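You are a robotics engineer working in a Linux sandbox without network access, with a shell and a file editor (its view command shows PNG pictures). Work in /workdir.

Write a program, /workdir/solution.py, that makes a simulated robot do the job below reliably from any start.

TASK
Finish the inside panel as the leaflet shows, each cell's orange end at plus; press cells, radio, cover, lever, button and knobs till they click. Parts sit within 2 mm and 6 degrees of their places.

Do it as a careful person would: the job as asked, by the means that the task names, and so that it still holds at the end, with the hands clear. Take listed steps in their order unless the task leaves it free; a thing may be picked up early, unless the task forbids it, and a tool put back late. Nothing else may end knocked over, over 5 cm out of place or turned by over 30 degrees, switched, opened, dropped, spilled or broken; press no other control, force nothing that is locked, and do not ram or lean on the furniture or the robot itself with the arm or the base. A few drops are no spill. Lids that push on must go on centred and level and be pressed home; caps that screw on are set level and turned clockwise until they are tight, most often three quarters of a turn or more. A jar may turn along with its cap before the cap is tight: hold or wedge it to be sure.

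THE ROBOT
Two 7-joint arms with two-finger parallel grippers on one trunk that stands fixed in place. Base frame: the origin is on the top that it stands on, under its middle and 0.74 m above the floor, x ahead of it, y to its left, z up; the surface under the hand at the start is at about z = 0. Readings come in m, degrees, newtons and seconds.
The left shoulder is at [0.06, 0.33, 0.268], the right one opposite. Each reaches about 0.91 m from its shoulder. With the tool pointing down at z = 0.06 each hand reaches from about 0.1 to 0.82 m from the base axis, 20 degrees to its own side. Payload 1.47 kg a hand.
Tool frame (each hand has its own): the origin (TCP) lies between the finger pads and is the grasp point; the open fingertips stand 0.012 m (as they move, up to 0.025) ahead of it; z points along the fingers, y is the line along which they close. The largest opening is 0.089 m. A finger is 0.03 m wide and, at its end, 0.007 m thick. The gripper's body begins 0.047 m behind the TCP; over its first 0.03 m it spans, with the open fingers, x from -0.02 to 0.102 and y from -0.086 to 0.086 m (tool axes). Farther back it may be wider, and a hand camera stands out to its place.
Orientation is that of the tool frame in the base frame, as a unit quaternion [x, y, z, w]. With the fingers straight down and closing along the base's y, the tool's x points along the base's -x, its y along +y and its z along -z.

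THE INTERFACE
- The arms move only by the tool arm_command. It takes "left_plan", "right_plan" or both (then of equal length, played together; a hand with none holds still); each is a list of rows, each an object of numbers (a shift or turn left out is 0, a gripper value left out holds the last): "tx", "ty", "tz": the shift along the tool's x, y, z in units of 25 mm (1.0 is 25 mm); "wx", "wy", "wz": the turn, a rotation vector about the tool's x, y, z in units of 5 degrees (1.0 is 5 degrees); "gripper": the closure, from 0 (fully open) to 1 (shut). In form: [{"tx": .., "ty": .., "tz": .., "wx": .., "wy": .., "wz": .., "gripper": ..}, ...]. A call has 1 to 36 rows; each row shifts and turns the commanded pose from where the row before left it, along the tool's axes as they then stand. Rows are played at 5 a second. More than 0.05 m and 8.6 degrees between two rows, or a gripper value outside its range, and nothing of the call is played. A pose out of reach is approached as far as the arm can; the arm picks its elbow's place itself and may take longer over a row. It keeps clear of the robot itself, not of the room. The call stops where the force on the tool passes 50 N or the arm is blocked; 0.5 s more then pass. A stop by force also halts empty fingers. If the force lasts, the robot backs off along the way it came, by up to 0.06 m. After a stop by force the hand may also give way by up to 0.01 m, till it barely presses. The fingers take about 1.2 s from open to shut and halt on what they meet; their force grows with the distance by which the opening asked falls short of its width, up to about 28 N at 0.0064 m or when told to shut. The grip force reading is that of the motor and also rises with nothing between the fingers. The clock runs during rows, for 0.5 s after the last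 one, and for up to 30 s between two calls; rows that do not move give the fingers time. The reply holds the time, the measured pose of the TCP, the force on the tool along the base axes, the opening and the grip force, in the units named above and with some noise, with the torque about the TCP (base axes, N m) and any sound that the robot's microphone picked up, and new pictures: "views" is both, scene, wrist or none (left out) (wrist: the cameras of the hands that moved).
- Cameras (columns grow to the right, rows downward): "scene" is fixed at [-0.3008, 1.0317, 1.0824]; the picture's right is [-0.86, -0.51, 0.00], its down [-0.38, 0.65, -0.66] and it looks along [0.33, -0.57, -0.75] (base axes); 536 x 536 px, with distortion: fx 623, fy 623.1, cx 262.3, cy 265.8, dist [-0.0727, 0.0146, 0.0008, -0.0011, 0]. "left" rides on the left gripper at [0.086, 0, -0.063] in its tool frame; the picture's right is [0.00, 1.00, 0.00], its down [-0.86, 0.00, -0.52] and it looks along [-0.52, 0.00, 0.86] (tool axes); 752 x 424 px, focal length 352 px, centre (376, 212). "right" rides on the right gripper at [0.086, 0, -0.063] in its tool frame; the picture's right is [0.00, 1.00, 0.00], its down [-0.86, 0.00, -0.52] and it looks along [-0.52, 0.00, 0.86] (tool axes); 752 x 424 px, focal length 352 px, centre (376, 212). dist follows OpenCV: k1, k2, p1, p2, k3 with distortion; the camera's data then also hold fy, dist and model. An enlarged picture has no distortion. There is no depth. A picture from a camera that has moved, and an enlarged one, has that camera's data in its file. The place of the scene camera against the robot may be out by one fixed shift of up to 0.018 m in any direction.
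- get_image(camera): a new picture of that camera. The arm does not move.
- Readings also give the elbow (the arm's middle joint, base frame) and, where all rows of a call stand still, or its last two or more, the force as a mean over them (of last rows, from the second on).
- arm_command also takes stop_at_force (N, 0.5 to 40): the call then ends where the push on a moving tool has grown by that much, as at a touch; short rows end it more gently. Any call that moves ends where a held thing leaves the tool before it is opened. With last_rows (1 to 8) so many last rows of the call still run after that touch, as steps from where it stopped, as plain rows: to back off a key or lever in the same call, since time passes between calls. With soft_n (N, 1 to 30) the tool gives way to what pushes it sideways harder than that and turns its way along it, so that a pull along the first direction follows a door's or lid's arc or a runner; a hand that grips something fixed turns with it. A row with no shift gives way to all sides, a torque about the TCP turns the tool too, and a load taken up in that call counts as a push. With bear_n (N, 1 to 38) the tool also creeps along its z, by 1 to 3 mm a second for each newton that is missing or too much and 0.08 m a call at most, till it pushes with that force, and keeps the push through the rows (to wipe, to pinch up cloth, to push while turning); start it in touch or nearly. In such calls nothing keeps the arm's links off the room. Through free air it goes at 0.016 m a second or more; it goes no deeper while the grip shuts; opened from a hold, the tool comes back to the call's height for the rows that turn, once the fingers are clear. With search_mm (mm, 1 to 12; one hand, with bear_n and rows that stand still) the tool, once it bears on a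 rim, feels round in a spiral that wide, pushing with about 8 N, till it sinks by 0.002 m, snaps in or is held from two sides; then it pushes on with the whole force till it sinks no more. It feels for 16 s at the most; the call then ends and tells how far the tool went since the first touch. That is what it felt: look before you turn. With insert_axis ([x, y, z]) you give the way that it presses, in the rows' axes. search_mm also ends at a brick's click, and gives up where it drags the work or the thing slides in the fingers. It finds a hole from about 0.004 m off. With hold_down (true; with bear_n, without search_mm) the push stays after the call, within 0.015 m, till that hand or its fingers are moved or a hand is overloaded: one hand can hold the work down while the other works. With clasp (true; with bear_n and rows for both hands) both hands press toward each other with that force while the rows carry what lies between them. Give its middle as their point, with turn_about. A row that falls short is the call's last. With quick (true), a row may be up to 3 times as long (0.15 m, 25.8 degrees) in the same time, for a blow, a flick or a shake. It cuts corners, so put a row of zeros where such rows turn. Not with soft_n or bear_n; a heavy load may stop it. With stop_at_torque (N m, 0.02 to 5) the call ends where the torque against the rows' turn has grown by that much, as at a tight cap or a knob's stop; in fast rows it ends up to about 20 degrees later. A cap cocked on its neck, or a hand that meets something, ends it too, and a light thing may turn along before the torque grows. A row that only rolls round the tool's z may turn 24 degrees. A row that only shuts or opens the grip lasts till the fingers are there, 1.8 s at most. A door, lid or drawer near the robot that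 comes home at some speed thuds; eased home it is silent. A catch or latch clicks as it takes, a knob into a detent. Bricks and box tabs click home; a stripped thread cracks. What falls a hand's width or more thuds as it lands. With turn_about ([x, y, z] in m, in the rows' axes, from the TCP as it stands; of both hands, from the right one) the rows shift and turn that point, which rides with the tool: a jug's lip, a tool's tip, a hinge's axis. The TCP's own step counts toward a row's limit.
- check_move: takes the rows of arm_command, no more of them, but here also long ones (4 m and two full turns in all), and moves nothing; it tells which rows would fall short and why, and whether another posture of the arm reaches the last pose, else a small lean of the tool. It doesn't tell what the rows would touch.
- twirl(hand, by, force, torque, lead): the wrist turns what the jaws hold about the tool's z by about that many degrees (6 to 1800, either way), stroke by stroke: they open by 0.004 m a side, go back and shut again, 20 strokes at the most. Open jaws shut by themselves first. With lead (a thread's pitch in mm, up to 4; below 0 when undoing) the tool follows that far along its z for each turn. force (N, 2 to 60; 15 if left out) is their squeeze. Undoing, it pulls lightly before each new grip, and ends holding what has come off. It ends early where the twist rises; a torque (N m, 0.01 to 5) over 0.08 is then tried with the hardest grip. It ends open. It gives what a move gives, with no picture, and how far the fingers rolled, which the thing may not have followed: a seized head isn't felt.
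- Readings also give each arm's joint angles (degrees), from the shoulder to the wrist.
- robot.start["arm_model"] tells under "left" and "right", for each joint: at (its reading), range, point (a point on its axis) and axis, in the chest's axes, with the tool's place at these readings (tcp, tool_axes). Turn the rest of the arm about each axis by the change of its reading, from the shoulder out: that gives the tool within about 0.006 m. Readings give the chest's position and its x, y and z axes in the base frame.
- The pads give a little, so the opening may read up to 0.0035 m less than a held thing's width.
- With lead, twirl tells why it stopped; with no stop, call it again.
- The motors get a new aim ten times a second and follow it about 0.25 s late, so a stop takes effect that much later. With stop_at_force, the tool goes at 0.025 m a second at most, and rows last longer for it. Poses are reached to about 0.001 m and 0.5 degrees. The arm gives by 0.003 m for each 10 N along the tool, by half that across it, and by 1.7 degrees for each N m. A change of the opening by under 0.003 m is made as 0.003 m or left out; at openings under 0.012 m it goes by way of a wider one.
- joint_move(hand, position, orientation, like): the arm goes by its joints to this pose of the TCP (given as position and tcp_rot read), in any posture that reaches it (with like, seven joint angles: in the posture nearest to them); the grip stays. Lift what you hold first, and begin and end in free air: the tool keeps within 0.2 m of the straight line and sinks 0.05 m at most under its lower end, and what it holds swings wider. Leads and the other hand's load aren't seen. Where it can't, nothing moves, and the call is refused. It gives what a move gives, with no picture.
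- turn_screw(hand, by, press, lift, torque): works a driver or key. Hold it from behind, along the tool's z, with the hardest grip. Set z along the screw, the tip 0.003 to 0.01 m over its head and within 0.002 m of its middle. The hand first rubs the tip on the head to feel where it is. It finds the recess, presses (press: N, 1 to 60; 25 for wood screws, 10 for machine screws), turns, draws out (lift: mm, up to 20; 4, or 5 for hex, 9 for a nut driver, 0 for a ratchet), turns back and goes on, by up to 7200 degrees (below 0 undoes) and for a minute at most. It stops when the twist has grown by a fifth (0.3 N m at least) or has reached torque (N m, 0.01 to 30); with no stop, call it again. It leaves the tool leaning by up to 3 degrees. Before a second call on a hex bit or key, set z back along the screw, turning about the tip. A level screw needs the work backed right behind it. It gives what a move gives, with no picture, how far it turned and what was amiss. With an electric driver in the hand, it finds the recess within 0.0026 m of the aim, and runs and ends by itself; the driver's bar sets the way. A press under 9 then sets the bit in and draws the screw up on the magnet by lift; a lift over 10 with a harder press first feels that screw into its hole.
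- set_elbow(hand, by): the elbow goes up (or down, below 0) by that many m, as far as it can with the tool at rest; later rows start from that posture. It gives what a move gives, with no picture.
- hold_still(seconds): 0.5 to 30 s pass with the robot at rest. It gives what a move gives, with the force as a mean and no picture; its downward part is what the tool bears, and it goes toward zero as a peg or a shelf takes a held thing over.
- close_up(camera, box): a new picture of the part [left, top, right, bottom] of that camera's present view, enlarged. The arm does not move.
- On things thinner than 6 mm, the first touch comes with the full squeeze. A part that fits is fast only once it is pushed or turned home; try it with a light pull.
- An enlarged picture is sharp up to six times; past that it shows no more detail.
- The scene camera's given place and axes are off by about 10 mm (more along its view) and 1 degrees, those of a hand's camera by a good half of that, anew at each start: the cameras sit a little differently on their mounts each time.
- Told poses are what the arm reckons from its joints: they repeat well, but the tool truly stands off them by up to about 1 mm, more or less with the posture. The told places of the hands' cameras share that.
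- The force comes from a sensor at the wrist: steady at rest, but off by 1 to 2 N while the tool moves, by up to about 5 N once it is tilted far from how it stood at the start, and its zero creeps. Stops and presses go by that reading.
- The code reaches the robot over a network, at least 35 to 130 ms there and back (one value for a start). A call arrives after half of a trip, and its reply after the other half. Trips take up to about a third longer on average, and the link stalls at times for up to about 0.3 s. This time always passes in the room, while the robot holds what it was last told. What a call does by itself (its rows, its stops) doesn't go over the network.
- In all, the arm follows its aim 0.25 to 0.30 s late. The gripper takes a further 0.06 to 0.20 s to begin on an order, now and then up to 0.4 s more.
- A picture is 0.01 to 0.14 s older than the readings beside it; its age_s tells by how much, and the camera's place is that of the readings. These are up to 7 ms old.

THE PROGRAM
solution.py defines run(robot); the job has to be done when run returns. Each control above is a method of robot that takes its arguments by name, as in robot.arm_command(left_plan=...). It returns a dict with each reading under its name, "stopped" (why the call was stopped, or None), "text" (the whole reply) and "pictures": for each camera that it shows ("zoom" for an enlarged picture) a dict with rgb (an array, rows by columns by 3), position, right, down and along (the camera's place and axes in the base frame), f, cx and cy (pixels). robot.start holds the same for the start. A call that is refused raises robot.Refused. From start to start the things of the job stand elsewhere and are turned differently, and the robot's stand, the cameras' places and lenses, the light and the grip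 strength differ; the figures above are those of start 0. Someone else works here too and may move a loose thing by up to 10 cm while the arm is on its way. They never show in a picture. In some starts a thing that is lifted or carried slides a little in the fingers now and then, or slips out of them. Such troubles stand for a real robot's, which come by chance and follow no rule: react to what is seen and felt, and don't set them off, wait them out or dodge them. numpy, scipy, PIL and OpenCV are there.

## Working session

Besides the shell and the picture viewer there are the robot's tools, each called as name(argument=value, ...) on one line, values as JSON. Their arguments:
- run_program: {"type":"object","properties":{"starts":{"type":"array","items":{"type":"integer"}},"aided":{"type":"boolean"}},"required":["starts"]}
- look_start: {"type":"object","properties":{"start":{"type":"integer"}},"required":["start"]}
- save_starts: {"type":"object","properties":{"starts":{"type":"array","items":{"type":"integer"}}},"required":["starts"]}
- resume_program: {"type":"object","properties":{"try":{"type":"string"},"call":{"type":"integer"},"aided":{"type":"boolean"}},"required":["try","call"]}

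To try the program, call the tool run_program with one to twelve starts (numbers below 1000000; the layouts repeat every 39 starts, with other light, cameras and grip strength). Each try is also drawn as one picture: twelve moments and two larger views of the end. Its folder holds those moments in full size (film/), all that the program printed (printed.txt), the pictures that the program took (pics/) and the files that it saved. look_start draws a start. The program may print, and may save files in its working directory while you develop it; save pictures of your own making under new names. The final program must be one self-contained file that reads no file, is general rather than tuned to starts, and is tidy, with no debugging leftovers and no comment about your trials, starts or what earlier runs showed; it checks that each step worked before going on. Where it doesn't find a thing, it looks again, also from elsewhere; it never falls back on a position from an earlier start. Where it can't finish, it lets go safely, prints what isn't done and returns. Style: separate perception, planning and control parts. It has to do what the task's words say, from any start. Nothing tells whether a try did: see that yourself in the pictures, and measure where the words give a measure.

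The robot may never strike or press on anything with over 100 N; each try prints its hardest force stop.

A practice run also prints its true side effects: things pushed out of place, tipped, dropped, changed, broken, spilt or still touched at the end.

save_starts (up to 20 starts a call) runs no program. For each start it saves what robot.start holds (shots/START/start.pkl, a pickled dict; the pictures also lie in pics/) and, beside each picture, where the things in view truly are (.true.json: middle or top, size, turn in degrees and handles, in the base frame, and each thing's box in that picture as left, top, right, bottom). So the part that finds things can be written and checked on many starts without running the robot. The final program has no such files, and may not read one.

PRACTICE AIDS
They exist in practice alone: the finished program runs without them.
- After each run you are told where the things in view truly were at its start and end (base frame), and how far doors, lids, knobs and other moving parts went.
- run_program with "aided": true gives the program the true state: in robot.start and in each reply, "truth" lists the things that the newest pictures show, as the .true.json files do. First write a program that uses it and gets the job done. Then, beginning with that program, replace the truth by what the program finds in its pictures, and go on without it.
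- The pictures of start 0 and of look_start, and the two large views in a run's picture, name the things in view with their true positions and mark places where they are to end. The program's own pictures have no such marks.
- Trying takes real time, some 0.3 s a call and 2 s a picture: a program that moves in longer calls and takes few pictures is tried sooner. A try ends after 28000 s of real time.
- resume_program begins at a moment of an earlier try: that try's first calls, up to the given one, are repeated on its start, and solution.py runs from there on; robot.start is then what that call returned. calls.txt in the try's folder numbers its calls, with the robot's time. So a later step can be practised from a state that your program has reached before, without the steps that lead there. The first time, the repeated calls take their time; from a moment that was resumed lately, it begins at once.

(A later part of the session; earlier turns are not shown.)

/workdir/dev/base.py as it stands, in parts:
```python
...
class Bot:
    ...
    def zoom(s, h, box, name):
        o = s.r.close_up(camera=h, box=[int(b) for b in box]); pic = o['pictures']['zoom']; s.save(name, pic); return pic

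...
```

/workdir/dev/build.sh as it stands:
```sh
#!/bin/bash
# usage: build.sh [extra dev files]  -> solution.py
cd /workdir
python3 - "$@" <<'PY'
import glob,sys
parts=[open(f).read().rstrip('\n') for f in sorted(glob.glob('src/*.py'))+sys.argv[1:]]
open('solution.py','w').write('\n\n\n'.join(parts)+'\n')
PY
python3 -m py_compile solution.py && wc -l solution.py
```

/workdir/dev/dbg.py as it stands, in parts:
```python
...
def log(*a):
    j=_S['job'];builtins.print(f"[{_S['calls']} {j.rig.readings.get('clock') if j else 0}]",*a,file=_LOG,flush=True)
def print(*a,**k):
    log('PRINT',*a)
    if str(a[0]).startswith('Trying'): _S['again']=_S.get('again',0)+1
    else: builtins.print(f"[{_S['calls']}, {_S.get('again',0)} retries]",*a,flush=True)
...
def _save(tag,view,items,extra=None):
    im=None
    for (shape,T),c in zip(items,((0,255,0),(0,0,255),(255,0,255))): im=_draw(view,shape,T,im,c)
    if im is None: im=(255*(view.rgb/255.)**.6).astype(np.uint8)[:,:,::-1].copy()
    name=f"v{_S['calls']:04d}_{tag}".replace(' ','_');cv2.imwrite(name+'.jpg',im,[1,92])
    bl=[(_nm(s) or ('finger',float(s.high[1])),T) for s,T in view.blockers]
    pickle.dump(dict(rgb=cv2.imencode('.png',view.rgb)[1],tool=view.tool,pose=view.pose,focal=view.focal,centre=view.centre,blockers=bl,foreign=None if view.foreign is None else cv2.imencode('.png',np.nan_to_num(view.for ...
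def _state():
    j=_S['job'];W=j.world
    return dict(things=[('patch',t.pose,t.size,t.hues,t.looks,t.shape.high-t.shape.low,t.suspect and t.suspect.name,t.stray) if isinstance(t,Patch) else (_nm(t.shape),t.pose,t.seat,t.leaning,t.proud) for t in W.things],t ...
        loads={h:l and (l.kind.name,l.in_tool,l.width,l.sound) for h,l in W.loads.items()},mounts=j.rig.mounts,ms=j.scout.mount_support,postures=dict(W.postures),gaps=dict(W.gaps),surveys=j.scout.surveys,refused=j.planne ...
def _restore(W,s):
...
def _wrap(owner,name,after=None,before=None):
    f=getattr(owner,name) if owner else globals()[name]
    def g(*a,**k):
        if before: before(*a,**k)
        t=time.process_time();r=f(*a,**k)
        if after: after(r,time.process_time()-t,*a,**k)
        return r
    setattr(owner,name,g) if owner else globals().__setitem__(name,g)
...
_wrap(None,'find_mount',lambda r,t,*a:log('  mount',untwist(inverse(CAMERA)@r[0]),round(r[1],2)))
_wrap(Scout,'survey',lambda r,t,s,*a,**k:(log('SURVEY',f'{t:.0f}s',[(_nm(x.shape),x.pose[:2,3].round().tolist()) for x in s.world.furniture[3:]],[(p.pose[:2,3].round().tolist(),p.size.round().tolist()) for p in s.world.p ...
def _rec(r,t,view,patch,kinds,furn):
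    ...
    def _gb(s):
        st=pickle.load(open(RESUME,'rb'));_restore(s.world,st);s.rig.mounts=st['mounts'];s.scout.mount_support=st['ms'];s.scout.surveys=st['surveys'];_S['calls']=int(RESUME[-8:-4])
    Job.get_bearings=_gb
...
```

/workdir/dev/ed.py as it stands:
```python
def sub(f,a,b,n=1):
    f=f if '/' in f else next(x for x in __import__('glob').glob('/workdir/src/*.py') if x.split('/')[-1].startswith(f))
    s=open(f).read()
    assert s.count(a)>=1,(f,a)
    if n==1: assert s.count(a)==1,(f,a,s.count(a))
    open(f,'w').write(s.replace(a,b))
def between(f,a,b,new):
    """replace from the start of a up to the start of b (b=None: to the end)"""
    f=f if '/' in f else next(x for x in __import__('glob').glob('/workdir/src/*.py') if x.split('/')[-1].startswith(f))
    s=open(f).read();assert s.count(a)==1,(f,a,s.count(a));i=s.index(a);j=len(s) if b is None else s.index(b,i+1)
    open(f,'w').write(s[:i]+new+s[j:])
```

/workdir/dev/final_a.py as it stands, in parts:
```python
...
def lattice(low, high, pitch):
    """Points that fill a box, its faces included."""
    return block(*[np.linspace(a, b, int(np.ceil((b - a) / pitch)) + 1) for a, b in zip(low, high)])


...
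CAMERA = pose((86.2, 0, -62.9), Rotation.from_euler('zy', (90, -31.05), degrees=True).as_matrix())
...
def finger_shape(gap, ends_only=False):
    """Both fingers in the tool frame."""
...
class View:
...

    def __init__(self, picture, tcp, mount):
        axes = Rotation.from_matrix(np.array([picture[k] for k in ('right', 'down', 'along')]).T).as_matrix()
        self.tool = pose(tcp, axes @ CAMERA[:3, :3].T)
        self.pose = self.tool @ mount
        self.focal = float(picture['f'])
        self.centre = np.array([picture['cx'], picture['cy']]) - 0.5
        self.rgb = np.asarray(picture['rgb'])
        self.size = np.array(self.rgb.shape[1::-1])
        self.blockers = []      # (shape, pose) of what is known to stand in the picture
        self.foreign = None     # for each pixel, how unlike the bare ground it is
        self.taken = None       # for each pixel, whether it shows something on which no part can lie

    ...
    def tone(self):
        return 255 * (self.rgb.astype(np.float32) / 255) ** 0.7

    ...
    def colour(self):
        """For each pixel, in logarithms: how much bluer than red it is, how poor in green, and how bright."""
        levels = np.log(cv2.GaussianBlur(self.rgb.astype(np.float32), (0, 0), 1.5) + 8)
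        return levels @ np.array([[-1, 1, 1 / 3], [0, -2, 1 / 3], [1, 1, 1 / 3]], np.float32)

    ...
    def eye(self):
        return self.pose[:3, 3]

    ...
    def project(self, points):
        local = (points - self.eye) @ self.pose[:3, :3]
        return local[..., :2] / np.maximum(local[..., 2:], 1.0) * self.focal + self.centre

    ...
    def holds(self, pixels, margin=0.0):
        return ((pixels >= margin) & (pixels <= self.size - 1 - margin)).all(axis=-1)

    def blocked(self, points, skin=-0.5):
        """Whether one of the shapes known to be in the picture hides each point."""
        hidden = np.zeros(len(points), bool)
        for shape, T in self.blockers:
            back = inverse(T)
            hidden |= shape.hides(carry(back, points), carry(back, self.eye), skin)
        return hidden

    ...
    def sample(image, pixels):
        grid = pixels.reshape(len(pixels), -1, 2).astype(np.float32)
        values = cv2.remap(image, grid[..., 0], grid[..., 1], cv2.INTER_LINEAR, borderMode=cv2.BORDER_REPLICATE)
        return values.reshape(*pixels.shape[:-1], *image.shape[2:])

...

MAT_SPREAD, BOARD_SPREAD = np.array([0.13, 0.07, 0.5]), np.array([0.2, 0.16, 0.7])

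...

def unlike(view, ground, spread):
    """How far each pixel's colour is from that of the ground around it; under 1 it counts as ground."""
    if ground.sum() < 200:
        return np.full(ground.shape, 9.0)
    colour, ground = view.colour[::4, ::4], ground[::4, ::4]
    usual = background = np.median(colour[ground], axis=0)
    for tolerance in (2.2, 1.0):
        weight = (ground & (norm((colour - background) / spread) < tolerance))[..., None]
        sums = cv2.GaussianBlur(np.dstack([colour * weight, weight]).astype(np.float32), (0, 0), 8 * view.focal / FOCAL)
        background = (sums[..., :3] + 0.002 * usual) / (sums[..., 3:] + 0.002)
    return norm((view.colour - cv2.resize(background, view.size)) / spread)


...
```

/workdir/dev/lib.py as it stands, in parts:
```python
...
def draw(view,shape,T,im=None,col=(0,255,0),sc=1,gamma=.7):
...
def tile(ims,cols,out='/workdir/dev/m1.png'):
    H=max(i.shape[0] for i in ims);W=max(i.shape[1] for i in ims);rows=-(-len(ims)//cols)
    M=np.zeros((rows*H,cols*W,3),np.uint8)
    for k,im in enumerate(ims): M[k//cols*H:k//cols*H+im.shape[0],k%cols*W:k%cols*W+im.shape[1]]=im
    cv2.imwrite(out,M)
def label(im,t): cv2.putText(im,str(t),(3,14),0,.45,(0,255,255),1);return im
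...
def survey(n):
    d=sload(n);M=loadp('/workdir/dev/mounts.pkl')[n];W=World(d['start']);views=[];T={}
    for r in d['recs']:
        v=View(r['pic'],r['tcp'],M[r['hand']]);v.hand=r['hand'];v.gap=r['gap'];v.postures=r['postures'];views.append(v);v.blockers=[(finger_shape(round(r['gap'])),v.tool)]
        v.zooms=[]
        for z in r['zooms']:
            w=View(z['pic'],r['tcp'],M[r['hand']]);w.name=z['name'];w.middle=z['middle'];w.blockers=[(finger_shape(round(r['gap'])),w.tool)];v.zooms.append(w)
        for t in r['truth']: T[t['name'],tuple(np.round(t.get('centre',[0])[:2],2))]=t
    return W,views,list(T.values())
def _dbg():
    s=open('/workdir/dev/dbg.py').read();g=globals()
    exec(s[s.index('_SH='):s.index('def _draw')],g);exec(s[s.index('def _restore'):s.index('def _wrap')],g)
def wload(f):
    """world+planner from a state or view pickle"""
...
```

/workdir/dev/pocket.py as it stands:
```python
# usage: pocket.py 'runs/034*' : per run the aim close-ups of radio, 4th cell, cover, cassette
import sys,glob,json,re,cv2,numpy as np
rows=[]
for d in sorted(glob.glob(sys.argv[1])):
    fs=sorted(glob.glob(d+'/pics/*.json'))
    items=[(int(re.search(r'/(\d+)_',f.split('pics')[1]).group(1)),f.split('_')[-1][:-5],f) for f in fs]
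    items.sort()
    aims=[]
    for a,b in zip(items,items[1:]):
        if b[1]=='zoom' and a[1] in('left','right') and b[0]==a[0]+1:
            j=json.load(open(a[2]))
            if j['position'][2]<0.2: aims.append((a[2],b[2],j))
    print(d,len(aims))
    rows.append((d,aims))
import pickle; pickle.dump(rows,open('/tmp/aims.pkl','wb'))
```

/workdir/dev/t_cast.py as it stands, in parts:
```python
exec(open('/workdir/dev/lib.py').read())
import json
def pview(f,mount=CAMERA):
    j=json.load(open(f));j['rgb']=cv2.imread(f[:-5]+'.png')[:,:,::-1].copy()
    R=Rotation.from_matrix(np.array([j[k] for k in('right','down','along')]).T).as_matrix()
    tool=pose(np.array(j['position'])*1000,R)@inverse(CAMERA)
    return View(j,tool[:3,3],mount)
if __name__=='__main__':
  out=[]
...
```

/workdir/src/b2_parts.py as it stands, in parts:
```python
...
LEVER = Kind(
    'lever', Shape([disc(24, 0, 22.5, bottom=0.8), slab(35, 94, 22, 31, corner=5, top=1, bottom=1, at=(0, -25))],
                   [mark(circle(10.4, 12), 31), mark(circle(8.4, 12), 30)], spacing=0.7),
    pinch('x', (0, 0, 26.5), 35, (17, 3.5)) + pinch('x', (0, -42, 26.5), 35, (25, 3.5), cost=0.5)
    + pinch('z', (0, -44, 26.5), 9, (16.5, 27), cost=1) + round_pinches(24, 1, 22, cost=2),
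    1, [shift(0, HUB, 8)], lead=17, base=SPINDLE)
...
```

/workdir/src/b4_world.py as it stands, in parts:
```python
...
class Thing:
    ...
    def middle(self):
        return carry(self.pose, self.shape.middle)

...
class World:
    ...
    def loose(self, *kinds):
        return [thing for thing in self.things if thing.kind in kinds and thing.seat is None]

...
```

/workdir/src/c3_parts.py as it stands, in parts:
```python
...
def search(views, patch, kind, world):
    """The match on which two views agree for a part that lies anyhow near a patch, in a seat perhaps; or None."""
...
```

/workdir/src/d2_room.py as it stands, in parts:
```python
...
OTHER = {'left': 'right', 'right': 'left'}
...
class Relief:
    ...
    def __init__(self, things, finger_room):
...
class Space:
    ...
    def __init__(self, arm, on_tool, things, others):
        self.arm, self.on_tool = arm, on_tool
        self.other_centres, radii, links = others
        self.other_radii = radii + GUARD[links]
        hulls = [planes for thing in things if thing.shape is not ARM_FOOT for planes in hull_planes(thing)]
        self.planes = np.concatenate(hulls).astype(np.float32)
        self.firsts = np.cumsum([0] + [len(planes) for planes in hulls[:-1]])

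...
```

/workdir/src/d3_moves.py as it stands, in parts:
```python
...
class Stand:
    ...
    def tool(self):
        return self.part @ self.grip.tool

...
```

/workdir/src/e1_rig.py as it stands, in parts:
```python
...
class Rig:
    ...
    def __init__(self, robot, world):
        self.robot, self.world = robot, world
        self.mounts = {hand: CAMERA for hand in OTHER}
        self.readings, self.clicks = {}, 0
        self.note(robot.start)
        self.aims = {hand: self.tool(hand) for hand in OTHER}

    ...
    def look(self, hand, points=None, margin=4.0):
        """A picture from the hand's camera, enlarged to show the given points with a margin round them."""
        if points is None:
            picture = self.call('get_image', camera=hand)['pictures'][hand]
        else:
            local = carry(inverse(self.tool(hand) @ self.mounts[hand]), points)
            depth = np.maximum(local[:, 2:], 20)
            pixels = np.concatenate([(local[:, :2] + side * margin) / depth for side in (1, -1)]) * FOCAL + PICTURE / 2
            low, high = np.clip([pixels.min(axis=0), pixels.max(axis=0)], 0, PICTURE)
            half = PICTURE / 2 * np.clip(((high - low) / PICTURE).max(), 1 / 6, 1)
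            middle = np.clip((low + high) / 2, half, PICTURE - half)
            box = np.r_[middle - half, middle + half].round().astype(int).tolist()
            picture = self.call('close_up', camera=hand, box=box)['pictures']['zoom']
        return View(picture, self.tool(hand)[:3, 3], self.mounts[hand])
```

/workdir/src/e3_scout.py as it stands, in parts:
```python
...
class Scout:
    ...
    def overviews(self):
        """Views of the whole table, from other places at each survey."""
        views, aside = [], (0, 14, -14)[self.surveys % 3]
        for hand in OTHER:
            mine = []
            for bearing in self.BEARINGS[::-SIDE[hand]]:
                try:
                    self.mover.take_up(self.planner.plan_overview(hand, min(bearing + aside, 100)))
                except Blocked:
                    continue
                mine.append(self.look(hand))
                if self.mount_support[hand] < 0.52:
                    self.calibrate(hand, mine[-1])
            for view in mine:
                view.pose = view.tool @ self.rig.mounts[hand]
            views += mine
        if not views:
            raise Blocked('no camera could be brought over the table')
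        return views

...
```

View /workdir/dev/m1.png

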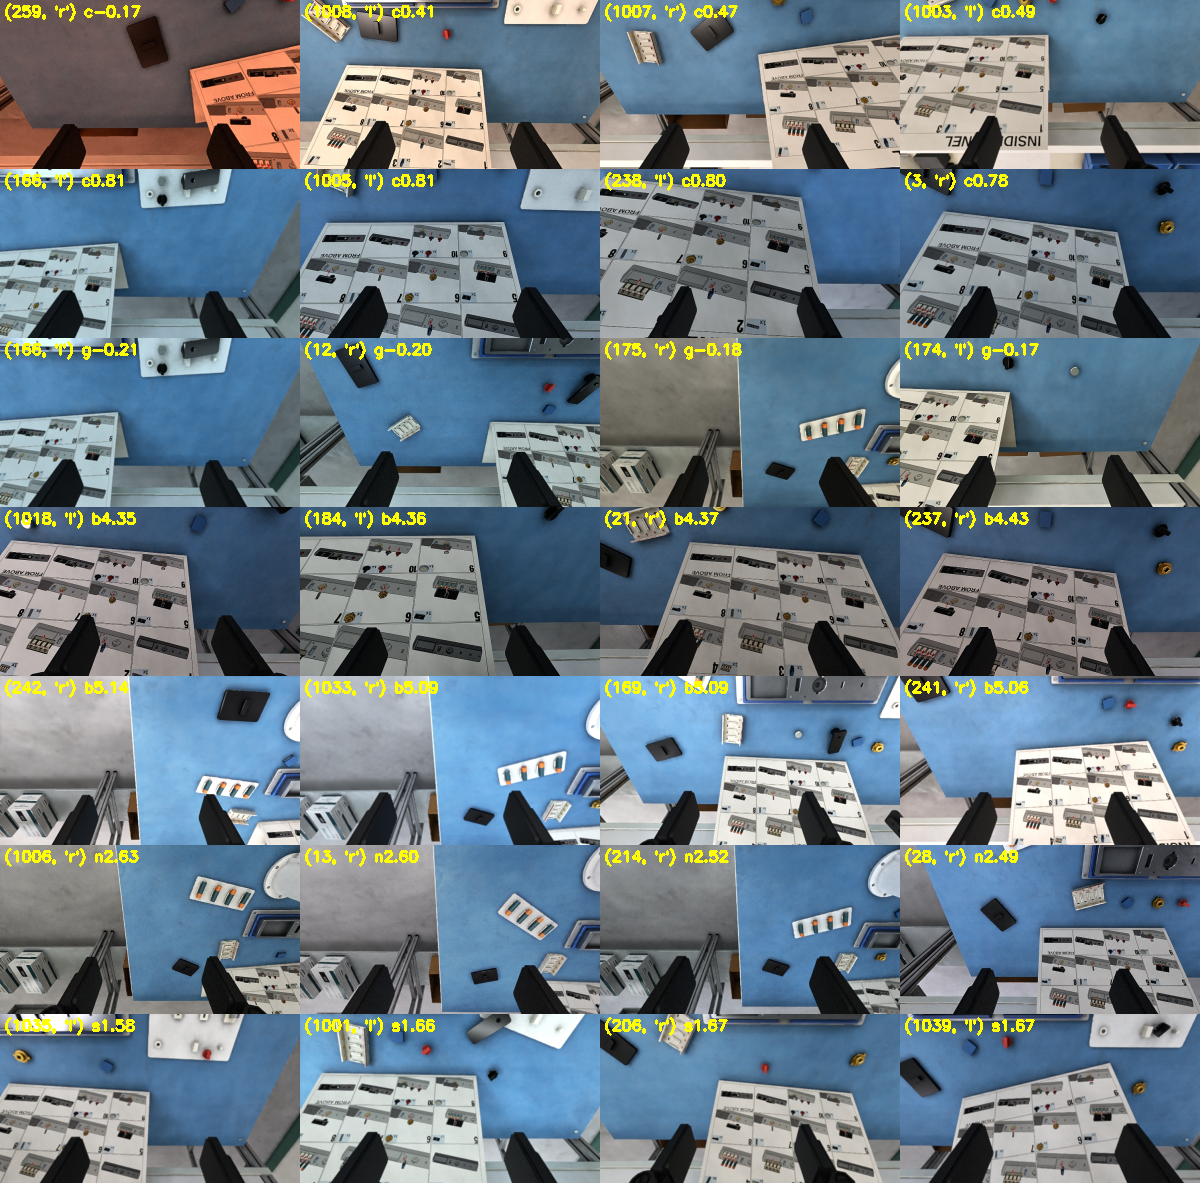

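```bash
cd /workdir && sed -n 60,100p dev/lib.py && cat > /tmp/e.py <<'E'
exec(open('/workdir/dev/ed.py').read())
sub('c1',"def __init__(self, picture, tcp, mount):","def __init__(self, picture, tcp, mount, gains):")
sub('c1',"""        self.rgb = np.asarray(picture['rgb'])
""","""        self.rgb, self.gains = np.asarray(picture['rgb']), gains
""")
sub('c1',"return 255 * (self.rgb.astype(np.float32) / 255) ** 0.7","return 255 * ((self.rgb * self.gains).astype(np.float32) / 255) ** 0.7")
sub('c1',"cv2.GaussianBlur(self.rgb.astype(np.float32), (0, 0), 1.5)","cv2.GaussianBlur((self.rgb * self.gains).astype(np.float32), (0, 0), 1.5)")
sub('c2',"MAT_SPREAD, BOARD_SPREAD =","MAT_COLOUR = np.array([74, 111, 144])\nMAT_SPREAD, BOARD_SPREAD =")
sub('c2',"def unlike(view,","""def find_gains(views):
    \"\"\"The gains that rid a camera of its colour cast, judged by the mat ahead of the robot; None if too little is seen.\"\"\"
    places, samples = lattice((100, -350, 0), (450, 350, 0), 10), []
    for view in views:
        pixels = view.project(places)
        samples += list(view.sample(view.rgb, pixels)[view.holds(pixels) & ~view.blocked(places)])
    if len(samples) < len(places) / 2:
        return None
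    gains = MAT_COLOUR / np.maximum(np.median(samples, axis=0), 1)
    return gains / np.cbrt(gains.prod())


def unlike(view,""")
sub('c2',"The gains that rid a camera of its colour cast, judged by the mat ahead of the robot; None if too little is seen.","The gains that rid a camera of its colour cast, judged by the mat; None if too little of that is seen.")
sub('e1',"""        self.mounts = {hand: CAMERA for hand in OTHER}
""","""        self.mounts = {hand: CAMERA for hand in OTHER}
        self.gains = {hand: np.ones(3) for hand in OTHER}
""")
sub('e1',"self.tool(hand)[:3, 3], self.mounts[hand])","self.tool(hand)[:3, 3], self.mounts[hand], self.gains[hand])")
sub('e3',"""            for view in mine:
                view.pose = view.tool @ self.rig.mounts[hand]
""","""            if (gains := find_gains(mine)) is not None:
                self.rig.gains[hand] = gains
            for view in mine:
                view.pose, view.gains = view.tool @ self.rig.mounts[hand], self.rig.gains[hand]
""")
import re
s=open('dev/dbg.py').read()
s=s.replace("rgb=cv2.imencode('.png',view.rgb)[1],","rgb=cv2.imencode('.png',view.rgb)[1],gains=view.gains,")
s=s.replace("mounts=j.rig.mounts,","mounts=j.rig.mounts,gains=j.rig.gains,").replace("s.rig.mounts=st['mounts'];","s.rig.mounts=st['mounts'];s.rig.gains=st.get('gains',s.rig.gains);")
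s=s.replace("_wrap(Scout,'survey'","_wrap(None,'find_gains',lambda r,t,*a:log('  gains',r if r is None else (r*100).round()))\n_wrap(Scout,'survey'")
open('dev/dbg.py','w').write(s)
E
python3 /tmp/e.py; cat dev/lg.sh
```

```text
    exec(s[s.index('_SH='):s.index('def _draw')],g);exec(s[s.index('def _restore'):s.index('def _wrap')],g)
def wload(f):
    """world+planner from a state or view pickle"""
    _dbg();d=loadp(glob.glob(f)[0]);s=d.get('state',d);W=World(loadp('/workdir/shots/0/start.pkl'));_restore(W,s);W.postures=s['postures'];W.gaps=s['gaps'];P=Planner(W);P.refused=s['refused']
    if 'rgb' not in d: return W,P
    v=View.__new__(View);v.tool,v.pose,v.focal,v.centre,v.rgb=d['tool'],d['pose'],d['focal'],d['centre'],cv2.imdecode(d['rgb'],1);v.size=np.array(v.rgb.shape[1::-1])
    v.blockers=[(_SH[n] if isinstance(n,str) else finger_shape(round(2*(n[1]-18))),T) for n,T in d['blockers']]
    if d.get('foreign') is not None:
        v.foreign=cv2.imdecode(d['foreign'],0).astype(np.float32);v.foreign=np.where(v.foreign==255,np.nan,v.foreign/200).astype(np.float32);v.taken=cv2.imdecode(d['taken'],0).astype(np.float32)
    return W,P,v,d
#!/bin/bash
# usage: lg.sh rundir [from call] [to call] [all]  -> condensed log
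awk -v a=${2:-0} -v b=${3:-99999} -v all=${4:-0} '{n=substr($1,2)+0; if(n>=a&&n<=b){ if(all|| $0 !~ /\]     [lr] / || $0 ~ /stopped|snap|thud/) print substr($0,1,210)}}' /workdir/runs/$1/log.txt | uniq | awk '!(seen[$0]++>1)'
```

```bash
cd /workdir && sed -i "s/v.size=np.array(v.rgb.shape\[1::-1\])/v.size=np.array(v.rgb.shape[1::-1]);v.gains=d.get('gains',np.ones(3))/; s/M\[r\['hand'\]\])/M[r['hand']],np.ones(3))/g" dev/lib.py && sed -i "s/return View(j,tool\[:3,3\],mount)/return View(j,tool[:3,3],mount,np.ones(3))/" dev/t_cast.py && cat > /tmp/t.py <<'E'
__name__='x';exec(open('/workdir/dev/t_cast.py').read())
ims=[]
for d,hand in(('035_start259','right'),('035_start259','left'),('031_start166','left'),('035_start255','right')):
    V=[pview(f) for f in sorted(glob.glob(f'runs/{d}/pics/0[0-4]*_{hand}.json'))[1:]];V=[v for v in V if abs(v.eye[2]-440)<15]
    V=V[:1]+V[4:7]
    for v in V: v.blockers=[(finger_shape(89),v.tool)]
    g=find_gains(V);print(d,hand,len(V),g)
    ims+=[cv2.resize(np.clip(v.rgb*g,0,255).astype(np.uint8)[:,:,::-1],(376,212),interpolation=cv2.INTER_AREA) for v in V]
tile(ims[:8],4)
E
OMP_NUM_THREADS=1 python3 /tmp/t.py; tail -n +300 runs/035_start264/calls.txt | awk '{printf "%s %s %s;", $1,$2,substr($4,1,5) ($5?" "$5:"")}' | cut -c1-1500; ls -d runs/*start{30,69,108,147,186,225}; dev/build.sh dev/dbg.py
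```

```text
300 579.1 check;301 579.2 close;302 581.0 arm_c;303 583.5 arm_c;304 585.1 arm_c;305 587.4 arm_c;306 587.5 close;307 593.6 joint;308 594.9 arm_c;309 595.0 get_i;310 595.2 close;311 597.2 arm_c;312 600.9 arm_c;313 602.2 arm_c;314 604.0 arm_c;315 605.5 arm_c;316 606.5 joint;317 607.7 arm_c;318 610.4 arm_c;319 612.2 arm_c;320 614.9 arm_c;321 617.4 joint;322 617.5 close;323 650.0 arm_c;324 653.4 joint;325 656.5 joint;326 660.8 joint;327 664.6 joint;328 665.8 joint;329 666.1 check;330 667.1 joint;331 667.3 check;332 668.2 joint;333 668.5 check;334 668.8 check;335 670.0 arm_c;336 701.6 arm_c;337 703.2 joint;338 705.6 joint;339 708.2 joint;340 708.4 get_i;341 710.5 joint;342 710.6 get_i;343 712.8 joint;344 712.9 get_i;345 714.8 joint;346 715.0 get_i;347 716.6 joint;348 718.9 joint;349 719.0 get_i;350 720.8 joint;351 720.9 get_i;352 722.9 joint;353 723.0 get_i;354 725.0 joint;355 725.1 get_i;356 737.0 joint;357 737.1 close;358 768.8 arm_c;359 772.2 joint;360 775.4 joint;361 778.3 joint;362 781.5 joint;363 785.0 joint;364 786.3 joint;365 787.6 joint;366 787.9 check;367 788.8 joint;368 789.1 check;369 789.4 check;370 790.9 arm_c;371 820.0 arm_c;372 822.0 joint;373 824.6 joint;374 827.1 joint;375 827.2 get_i;376 830.0 joint;377 830.1 get_i;378 832.2 joint;379 832.3 get_i;380 835.1 joint;381 835.2 get_i;382 836.8 joint;383 839.0 joint;384 839.2 get_i;385 841.2 joint;386 841.3 get_i;387 843.3 joint;388 843.4 get_i;389 845.4 joint;390 845.5 get_i;391 857.2 joint;392 857.4 close;393 888.7 ar
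runs/023_start69
runs/029_start147
2767 solution.pyTraceback (most recent call last):
  File "/tmp/t.py", line 1, in <module>
    __name__='x';exec(open('/workdir/dev/t_cast.py').read())
                 ~~~~^^^^^^^^^^^^^^^^^^^^^^^^^^^^^^^^^^^^^^^
  File "<string>", line 1, in <module>
  File "<string>", line 2, in <module>
  File "/workdir/src/b2_parts.py", line 45, in <module>
    @dataclass(eq=False)
     ~~~~~~~~~^^^^^^^^^^
    return _process_class(cls, init, repr, eq, order, unsafe_hash,
                          frozen, match_args, kw_only, slots,
                          weakref_slot)
    and _is_type(type, cls, dataclasses, dataclasses.KW_ONLY,
        ~~~~~~~~^^^^^^^^^^^^^^^^^^^^^^^^^^^^^^^^^^^^^^^^^^^^^
                 _is_kw_only))):
                 ^^^^^^^^^^^^
    ns = sys.modules.get(cls.__module__).__dict__
         ^^^^^^^^^^^^^^^^^^^^^^^^^^^^^^^^^^^^^^^^
AttributeError: 'NoneType' object has no attribute '__dict__'. Did you mean: '__dir__'?
ls: cannot access 'runs/*start30': No such file or directory
ls: cannot access 'runs/*start108': No such file or directory
ls: cannot access 'runs/*start186': No such file or directory
ls: cannot access 'runs/*start225': No such file or directory
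```

View /workdir/dev/m1.png

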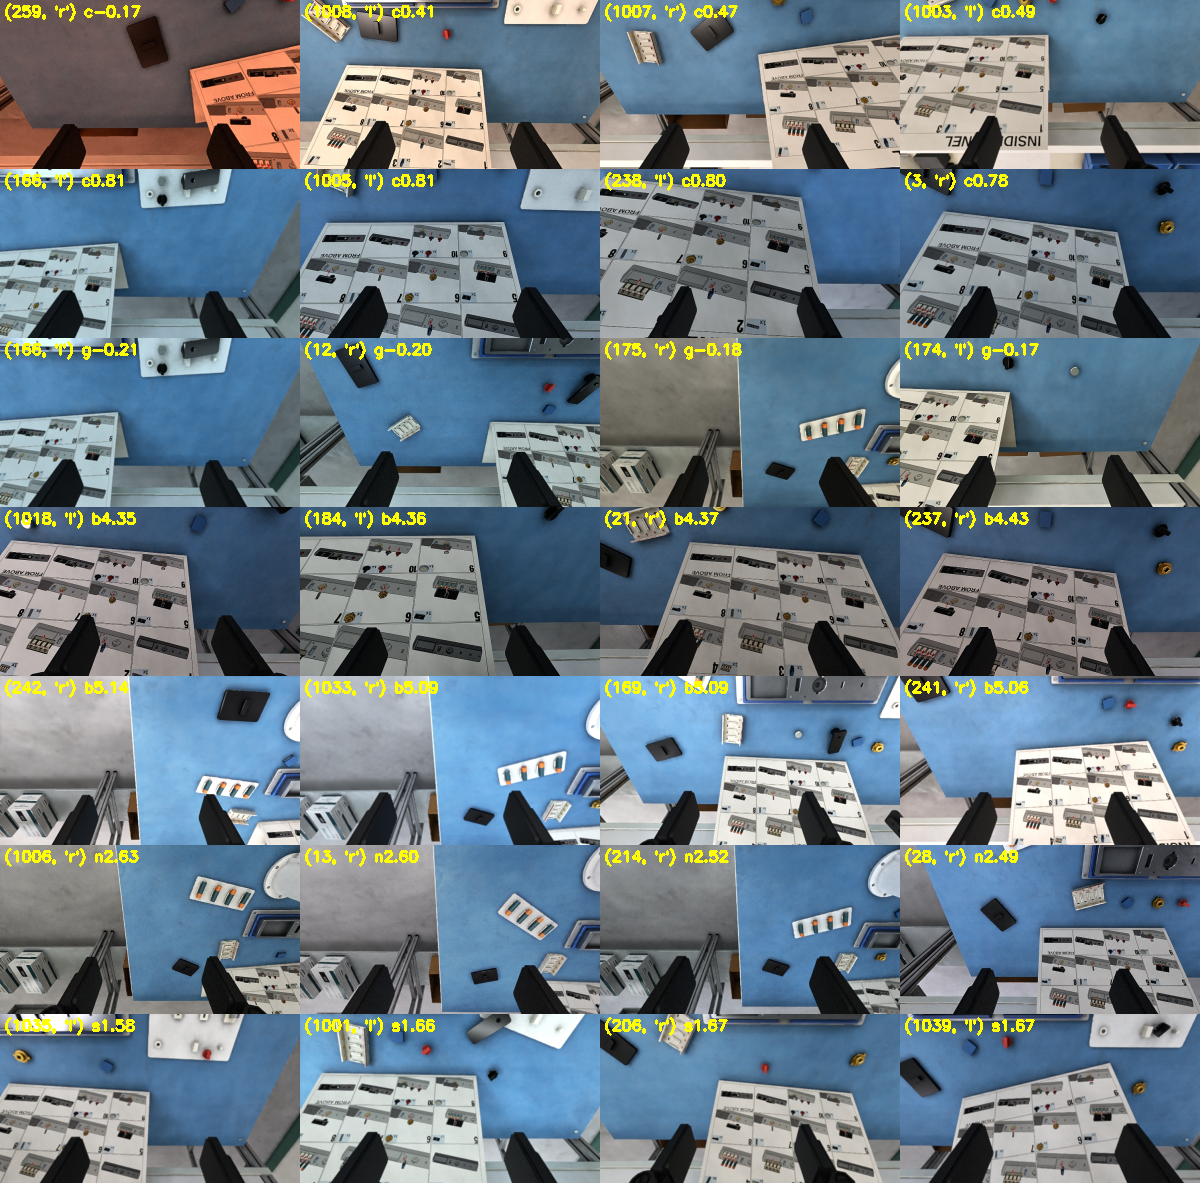

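```bash
cd /workdir && python3 - <<'E'
s=open('dev/t_cast.py').read()
a=s.index('import json');b=s.index("if __name__")
open('dev/lib.py','a').write(s[a:b]);open('dev/t_cast.py','w').write(s[:a]+s[b:])
E
sed -i "1s/.*/exec(open('\/workdir\/dev\/lib.py').read())/" /tmp/t.py; OMP_NUM_THREADS=1 python3 /tmp/t.py; dev/lg.sh 029_start147 0 9999 1 | awk '/ADVANCE lever/{f=1} /ADVANCE button/{f=0} f' | cut -c1-170 | head -40
```

```text
035_start259 right 4 [0.62 1.1  1.47]
035_start259 left 4 [0.97 1.02 1.01]
031_start166 left 4 [1.07 0.98 0.95]
035_start255 right 4 [0.96 1.   1.04]
[303 570.1] ADVANCE lever
[303 570.1]   plan_look 0s left cost 5.2 tilt 5 w 88.8 open 89 short 0.0 grip [ 81.4 151.3 269.3 153.6 -88.7   6.7]
[304 572.6]     l grip 0.00 p [ 271.1 -137.5  139.7] e [0.2 0.8 0.3] gap 88.8 F [ 0.1 -0.3 -0.4]   
[305 575.0]     l joint_move p [ 81.  151.3 269.3] e [-0.4 -0.   0. ] gap 88.8 F [-0.2  0.3 -0.1]   
[306 575.0]   recognise 4s [ 42.5 218.6] [55.  95.5] ['lever'] -> ('lever', 0.93, False, array([ 47.3, 217.4,   9.9]), 20, None)
[306 575.0]   plan_take 21s left cost 33.8 tilt 10 w 35.0 open 49 short 0.0 grip [  -0.   -51.4   49.   110.4 -110.4   29.6]
[307 602.1]     l grip 0.45 p [ 81.1 151.2 269.8] e [-0.3 -0.1  0.5] gap 48.7 F [ 0.  -0.3 -0.1]   
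[308 609.6]     l joint_move p [263.6  52.4 430.7] e [-0.2 -0.3  0.4] gap 48.7 F [-0.5 -0.1 -0.1]   
[309 612.4]     l joint_move p [112.8 123.5 139.4] e [-0.4  0.3  0.3] gap 48.7 F [-0.1 -0.6 -0.4]   
[309 612.4]   !! joint_move the robot refused joint_move: it found no way there; nothing moved
[310 613.4]     l joint_move p [ 64.  157.  110.7] e [-0.4  0.3  0.2] gap 48.7 F [-0.1 -0.4 -0.2]   
[310 613.4]   !! joint_move the robot refused joint_move: it found no way there; nothing moved
[312 616.0]     l rows6  p [ 26.9 202.2  91.4] e [ 0.   0.3 -0. ] gap 48.7 F [-0.1 -0.3 -0.3]   
[314 616.0]   confirm lever [ 0.5 -0.2  0.2 -0.1 -0.   0.1] 1.03 [ 47.8 217.2  10.1]
[315 617.7]     l rows3  p [ 24.  199.3  67.8] e [ 0.1  0.  -0.3] gap 48.7 F [-0.1 -0.4 -0.2]   
[316 620.4]     l rows10 stop_at_force=6 p [ 19.  195.4  32.5] e [ 0.2 -0.1 -0.1] gap 48.7 F [-0.2 -0.1  0. ]   
[317 621.8]     l grip 1.00 p [ 19.1 195.3  32.6] e [ 0.3 -0.2 -0. ] gap 34.7 F [0.4 0.  2.2]   
[318 623.8]     l rows7  p [ 26.6 201.1  86.3] e [ 0.3  0.6 -0.5] gap 34.7 F [-0.1 -0.2 -0.9]   
[319 623.8]   in hand lever [ 0.3 -0.3  0.3  0.1 -0.1  0.1] sup 0.77 0.92
[319 623.8] ADVANCE lever
[319 623.8]   plan_put 0s left cost 7.3 tilt 30 w 34.7 open 39 short 0 grip [   0.1  -50.8   48.9  110.2 -110.2   29.6]
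[319 623.8] PRINT Trying again: no free way for the left arm.
[319 623.8] ADVANCE lever
[319 623.8]   plan_put 0s None
[319 623.8]   plan_exchange 0s None
[319 623.8]   plan_set_down 0s left cost 5.6 tilt 10 w 34.7 open 43 short 0 grip [   0.1  -50.8   48.9  110.2 -110.2   29.6]
[319 623.8] PRINT Trying again: no free way for the left arm.
[319 623.8]   plan_put 0s None
[319 623.8]   plan_exchange 0s None
[319 623.8]   plan_set_down 0s left cost 5.7 tilt 10 w 34.7 open 43 short 0 grip [   0.1  -50.8   48.9  110.2 -110.2   29.6]
[319 623.8]   plan_set_down 0s left cost 5.7 tilt 10 w 34.7 open 43 short 0 grip [   0.1  -50.8   48.9  110.2 -110.2   29.6]
[319 623.8]   plan_set_down 0s left cost 5.9 tilt 10 w 34.7 open 43 short 0 grip [   0.1  -50.8   48.9  110.2 -110.2   29.6]
[319 623.8]   plan_set_down 0s left cost 6.6 tilt 10 w 34.7 open 43 short 0 grip [   0.1  -50.8   48.9  110.2 -110.2   29.6]
[319 623.8]   plan_set_down 0s left cost 6.7 tilt 10 w 34.7 open 43 short 0 grip [   0.1  -50.8   48.9  110.2 -110.2   29.6]
[319 623.8]   !! joint_move the robot refused joint_move: it found no way there; nothing moved
[320 649.6]     l joint_move p [ 26.2 144.9 120.8] e [ 0.7 -0.5  0.2] gap 34.7 F [-0.1 -0.4 -1. ]   
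[321 650.9]     l joint_move p [ 38.6  95.7 170.5] e [-0.2 -0.5  0.3] gap 34.7 F [ 0.1 -0.7 -0.9]   
[321 650.9]   !! joint_move the robot refused joint_move: it found no way there; nothing moved
[322 653.2]     l joint_move p [ 71.3  -7.2 228.3] e [-0.   0.3  0.3] gap 34.7 F [-0.4 -0.3 -1. ]   
[322 653.2]   !! joint_move the robot refused joint_move: it found no way there; nothing moved
```

View /workdir/dev/m1.png

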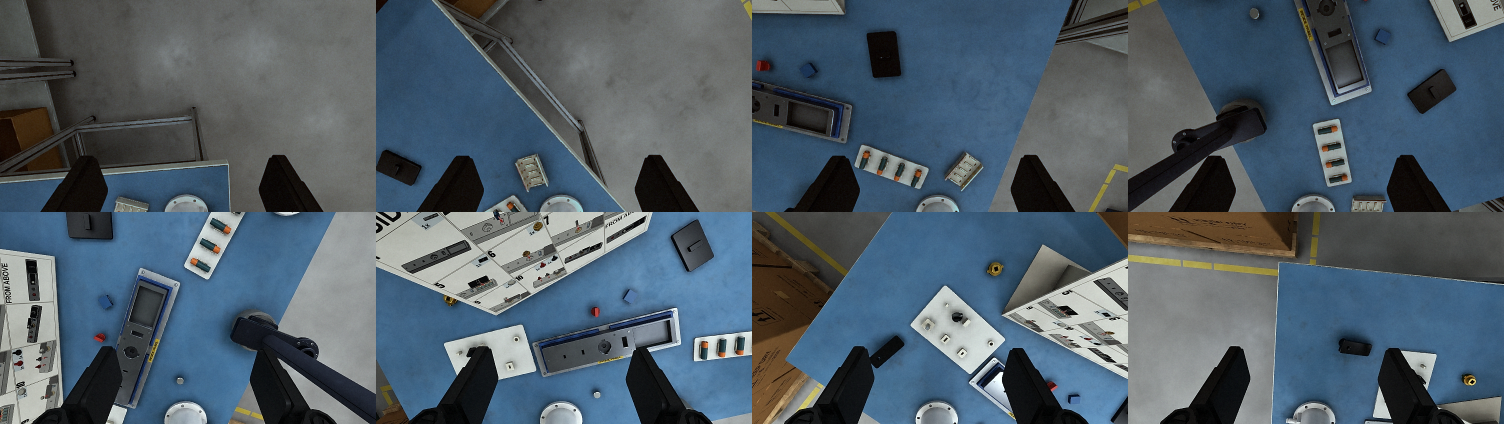

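```bash
cd /workdir && cat dev/t_plan.py; cat > /tmp/t.py <<'E'
exec(open('/workdir/dev/lib.py').read())
W,P=wload('runs/029_start147/s0303.pkl')
W2,P2,v,d=wload('runs/029_start147/v0314_pre_lever.pkl')
th=W2.loose(LEVER)[0];print(th.pose,th.middle);print([(t.kind and t.kind.name,t.middle.round()) for t in W2.things[3:]])
print([a.foot for a in W.arms.values()])
im=draw(v,th.shape,th.pose);_,_,v1,_=wload('runs/029_start147/v0306_rec_lever.pkl');tile([im,draw(v1,th.shape,th.pose)],2,'/workdir/dev/m2.png')
E
OMP_NUM_THREADS=1 python3 /tmp/t.py
```

```text
exec(open('/workdir/dev/lib.py').read());exec(open('/workdir/dev/truth.py').read())
only=os.environ.get('ONLY','').split(',')
for n in map(int,sys.argv[1:]):
    st=loadp(f'shots/{n}/start.pkl');W=World(st);W.things+=truth_things(saved_truth(n))
    for h in OTHER: W.postures[h]=np.array(st[h+'_joint angles']);W.gaps[h]=88
    P=Planner(W);line=f'{n}'
    for k in STEPS:
        for seat in k.seats:
            S=W.housing.pose@seat
            if not W.loose(k): W.things.append(Thing(k.shape,S,k,seat));continue
            th=W.loose(k)[0];t=time.time()
            if only==[''] or k.name in only:
                b=P.plan_take(th,S)
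                if not b or b.cost>float(os.environ.get('OVER',0))+2*grips_of(k)[0].cost: line+=f' | {k.name[:4]} '+(f'{b.hand[0].upper()} c{b.cost:.0f} t{tilt_of(-b.tool[:3,2]):.0f} w{b.grip.width:.0f}' if b else f'NONE')+f' {th.middle[:2].round().astype(int)}'
            th.pose=S;th.seat=seat
    print(line,flush=True)
[[  0.6    0.76  -0.27  70.4 ]
 [ -0.8    0.56  -0.21 234.62]
 [ -0.     0.34   0.94   3.8 ]
 [  0.     0.     0.     1.  ]] [ 47.32 217.44   9.89]
[(None, array([ 582., -169.,  133.])), (None, array([ 264., -150.,   13.])), (None, array([ 270., -151.,   22.])), (None, array([385., 181.,  14.])), (None, array([ 249., -471.,    5.])), (None, array([ 183., -124.,   16.])), (None, array([364.,  12.,  16.])), ('thumb knob', array([ 106., -136.,   13.])), ('radio', array([ 270., -190.,   33.])), ('carrier', array([ 270., -260.,   30.])), ('cell', array([ 271., -227.,   30.])), ('cell', array([ 271., -249.,   30.])), ('cell', array([ 270., -270.,   30.])), ('cell', array([ 271., -292.,   30.])), ('cover', array([ 270., -260.,   44.])), ('cassette', array([ 270., -138.,   34.])), ('spindle', array([ 271., -138.,   40.])), ('lever', array([ 47., 217.,  10.]))]
[array([ 59.8, 330.1,   0. ]), array([  59.8, -329.9,    0. ])]
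```

View /workdir/runs/035_start264/film/11_1172s.png

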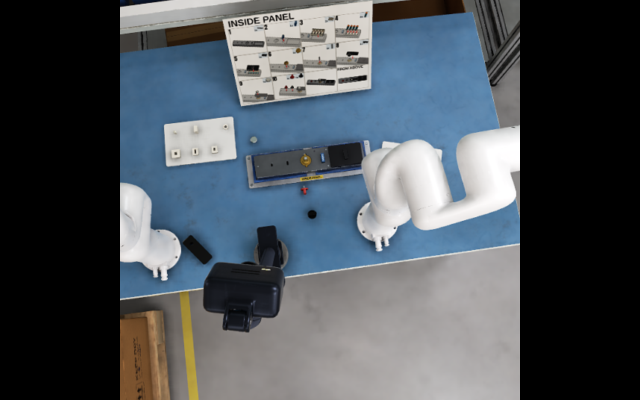

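```bash
cd /workdir
python3 - <<'E'
import glob,re
R=[]
for f in sorted(glob.glob('runs/0[23]*/log.txt')):
    if int(f[5:8])<29: continue
    L=open(f,errors='ignore').read().splitlines();k=None
    for i,l in enumerate(L):
        m=re.search(r'ADVANCE (.*)',l)
        if m:k=m.group(1)
        m=re.search(r'plan_take \d+s (\w+) (?:cost ([\d.]+) tilt (\d+))?',l)
        if 'plan_take' in l and (l.endswith('None') or float(m.group(2))>22):
            nxt=[x for x in L[i+1:i+40] if 'confirm' in x or 'PRINT' in x][:2]
            R.append((f[5:17],k,l.split('s ',1)[1][:28],' | '.join(re.sub(r'.*(\[[^\]]*\])$',r'\1',x) if 'confirm' in x else x.split('again:')[-1][:40] for x in nxt)))
for r in R: print(*r)
E
cat > /tmp/t.py <<'E'
exec(open('/workdir/dev/lib.py').read())
fs=sorted(glob.glob('runs/035_start252/pics/*zoom.png'));print(len(fs))
tile([label(cv2.resize(cv2.imread(f),(376,212),interpolation=cv2.INTER_AREA),f[-12:]) for f in fs[3:15]],4)
E
OMP_NUM_THREADS=1 python3 /tmp/t.py
```

```text
029_start121 carrier right cost 31.9 tilt 50 w 58 [ 219.2 -313.2   36.8]
029_start121 cell right cost 28.1 tilt 10 w 14 [ 103.5 -508.4   12. ]
029_start123 cell right cost 23.6 tilt 20 w 14 [ 189.3 -421.7   12.1]
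029_start124 button left cost 22.9 tilt 0 w 20.6 [100.6 466.    7.6]
029_start127 button None 
029_start127 button None 
029_start127 button None 
029_start128 button right cost 22.2 tilt 15 w 8. [185.  241.4   7.2]
029_start139 cell right cost 22.5 tilt 5 w 14. [ 198.9 -518.9   11.9] |  no posture found for the next move.
029_start139 cell right cost 22.3 tilt 20 w 14 [ 178.2 -561.6   11.8]
029_start147 lever left cost 33.8 tilt 10 w 35. [ 47.8 217.2  10.1] |  no free way for the left arm.
031_start169 cell None [ 249.4 -430.4   11.9]
031_start170 button left cost 23.5 tilt 15 w 20. [195.9 451.8   7. ]
031_start172 cassette left cost 28.6 tilt 15 w 22. [162.5 401.4   9.1] | [250.  550.5  25. ]
031_start174 privacy knob left cost 25.2 tilt 0 w 8.2   no free way for the left arm. | [141.3 214.5  13.2]
031_start174 privacy knob right cost 26.7 tilt 30 w 22 [141.3 214.5  13.2]
031_start175 radio left cost 23.2 tilt 30 w 28. [ 177.3 -243.3    5.2]
031_start175 cell None [ 240.5 -555.7   11.9]
031_start175 cell None 
031_start175 cell None 
032_start180 button left cost 28.0 tilt 15 w 20. [157.5 252.5   7.4]
032_start180 thumb knob None 
032_start180 thumb knob None 
032_start180 thumb knob None [507 1077.4] PRINT Stopped, as no way wa
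032_start180 thumb knob None [507 1077.4] PRINT Stopped, as no way wa | [509 1113.0] PRINT end clock 1113.0 cpu 
032_start180 thumb knob None [507 1077.4] PRINT Stopped, as no way wa | [509 1113.0] PRINT end clock 1113.0 cpu 
032_start182 button left cost 27.6 tilt 15 w 20. [165.7 264.7   7.2]
032_start184 cell left cost 23.2 tilt 30 w 14. [ 187.2 -339.9   12.6]
032_start187 cell right cost 22.2 tilt 9 w 14. [ 105.3 -531.1   12.6]
032_start187 cell right cost 22.5 tilt 10 w 14 [ 116.6 -484.5   12.5]
032_start188 lever left cost 22.2 tilt 30 w 24. [221.3 386.9  22. ] |  the lever lies a little otherwise than 
032_start188 lever left cost 22.7 tilt 30 w 24. [222.2 386.6  21.9] |  the fingers missed the lever.
032_start193 carrier right cost 26.2 tilt 30 w 58 [  32.4 -206.2   10.1] |  the carrier slipped out of the fingers.
032_start193 carrier right cost 26.2 tilt 20 w 58 [220.2 -57.6  37.6] |  the carrier did not find its socket.
032_start193 lever left cost 24.8 tilt 15 w 35. [181.4 298.9  15.9] |  the lever lies a little otherwise than 
032_start193 lever left cost 24.5 tilt 15 w 35. [181.6 299.   16. ] |  the lever did not find its socket.
033_start206 button right cost 24.5 tilt 15 w 8. [187.3 240.    7.5]
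033_start214 radio left cost 23.6 tilt 30 w 28. [ 177.9 -242.8    4.9]
033_start219 thumb knob left cost 22.1 tilt 40 w 27.  no free way for the left arm. | [169.6 318.4  13. ]
033_start219 thumb knob left cost 23.6 tilt 25 w 27. [169.6 318.4  13. ] | [339.7 -30.4  13. ]
033_start232 carrier right cost 25.9 tilt 30 w 58 [  31.9 -205.4   10.4]
033_start232 lever left cost 24.5 tilt 15 w 35. [181.4 297.8  16.6]
117
```

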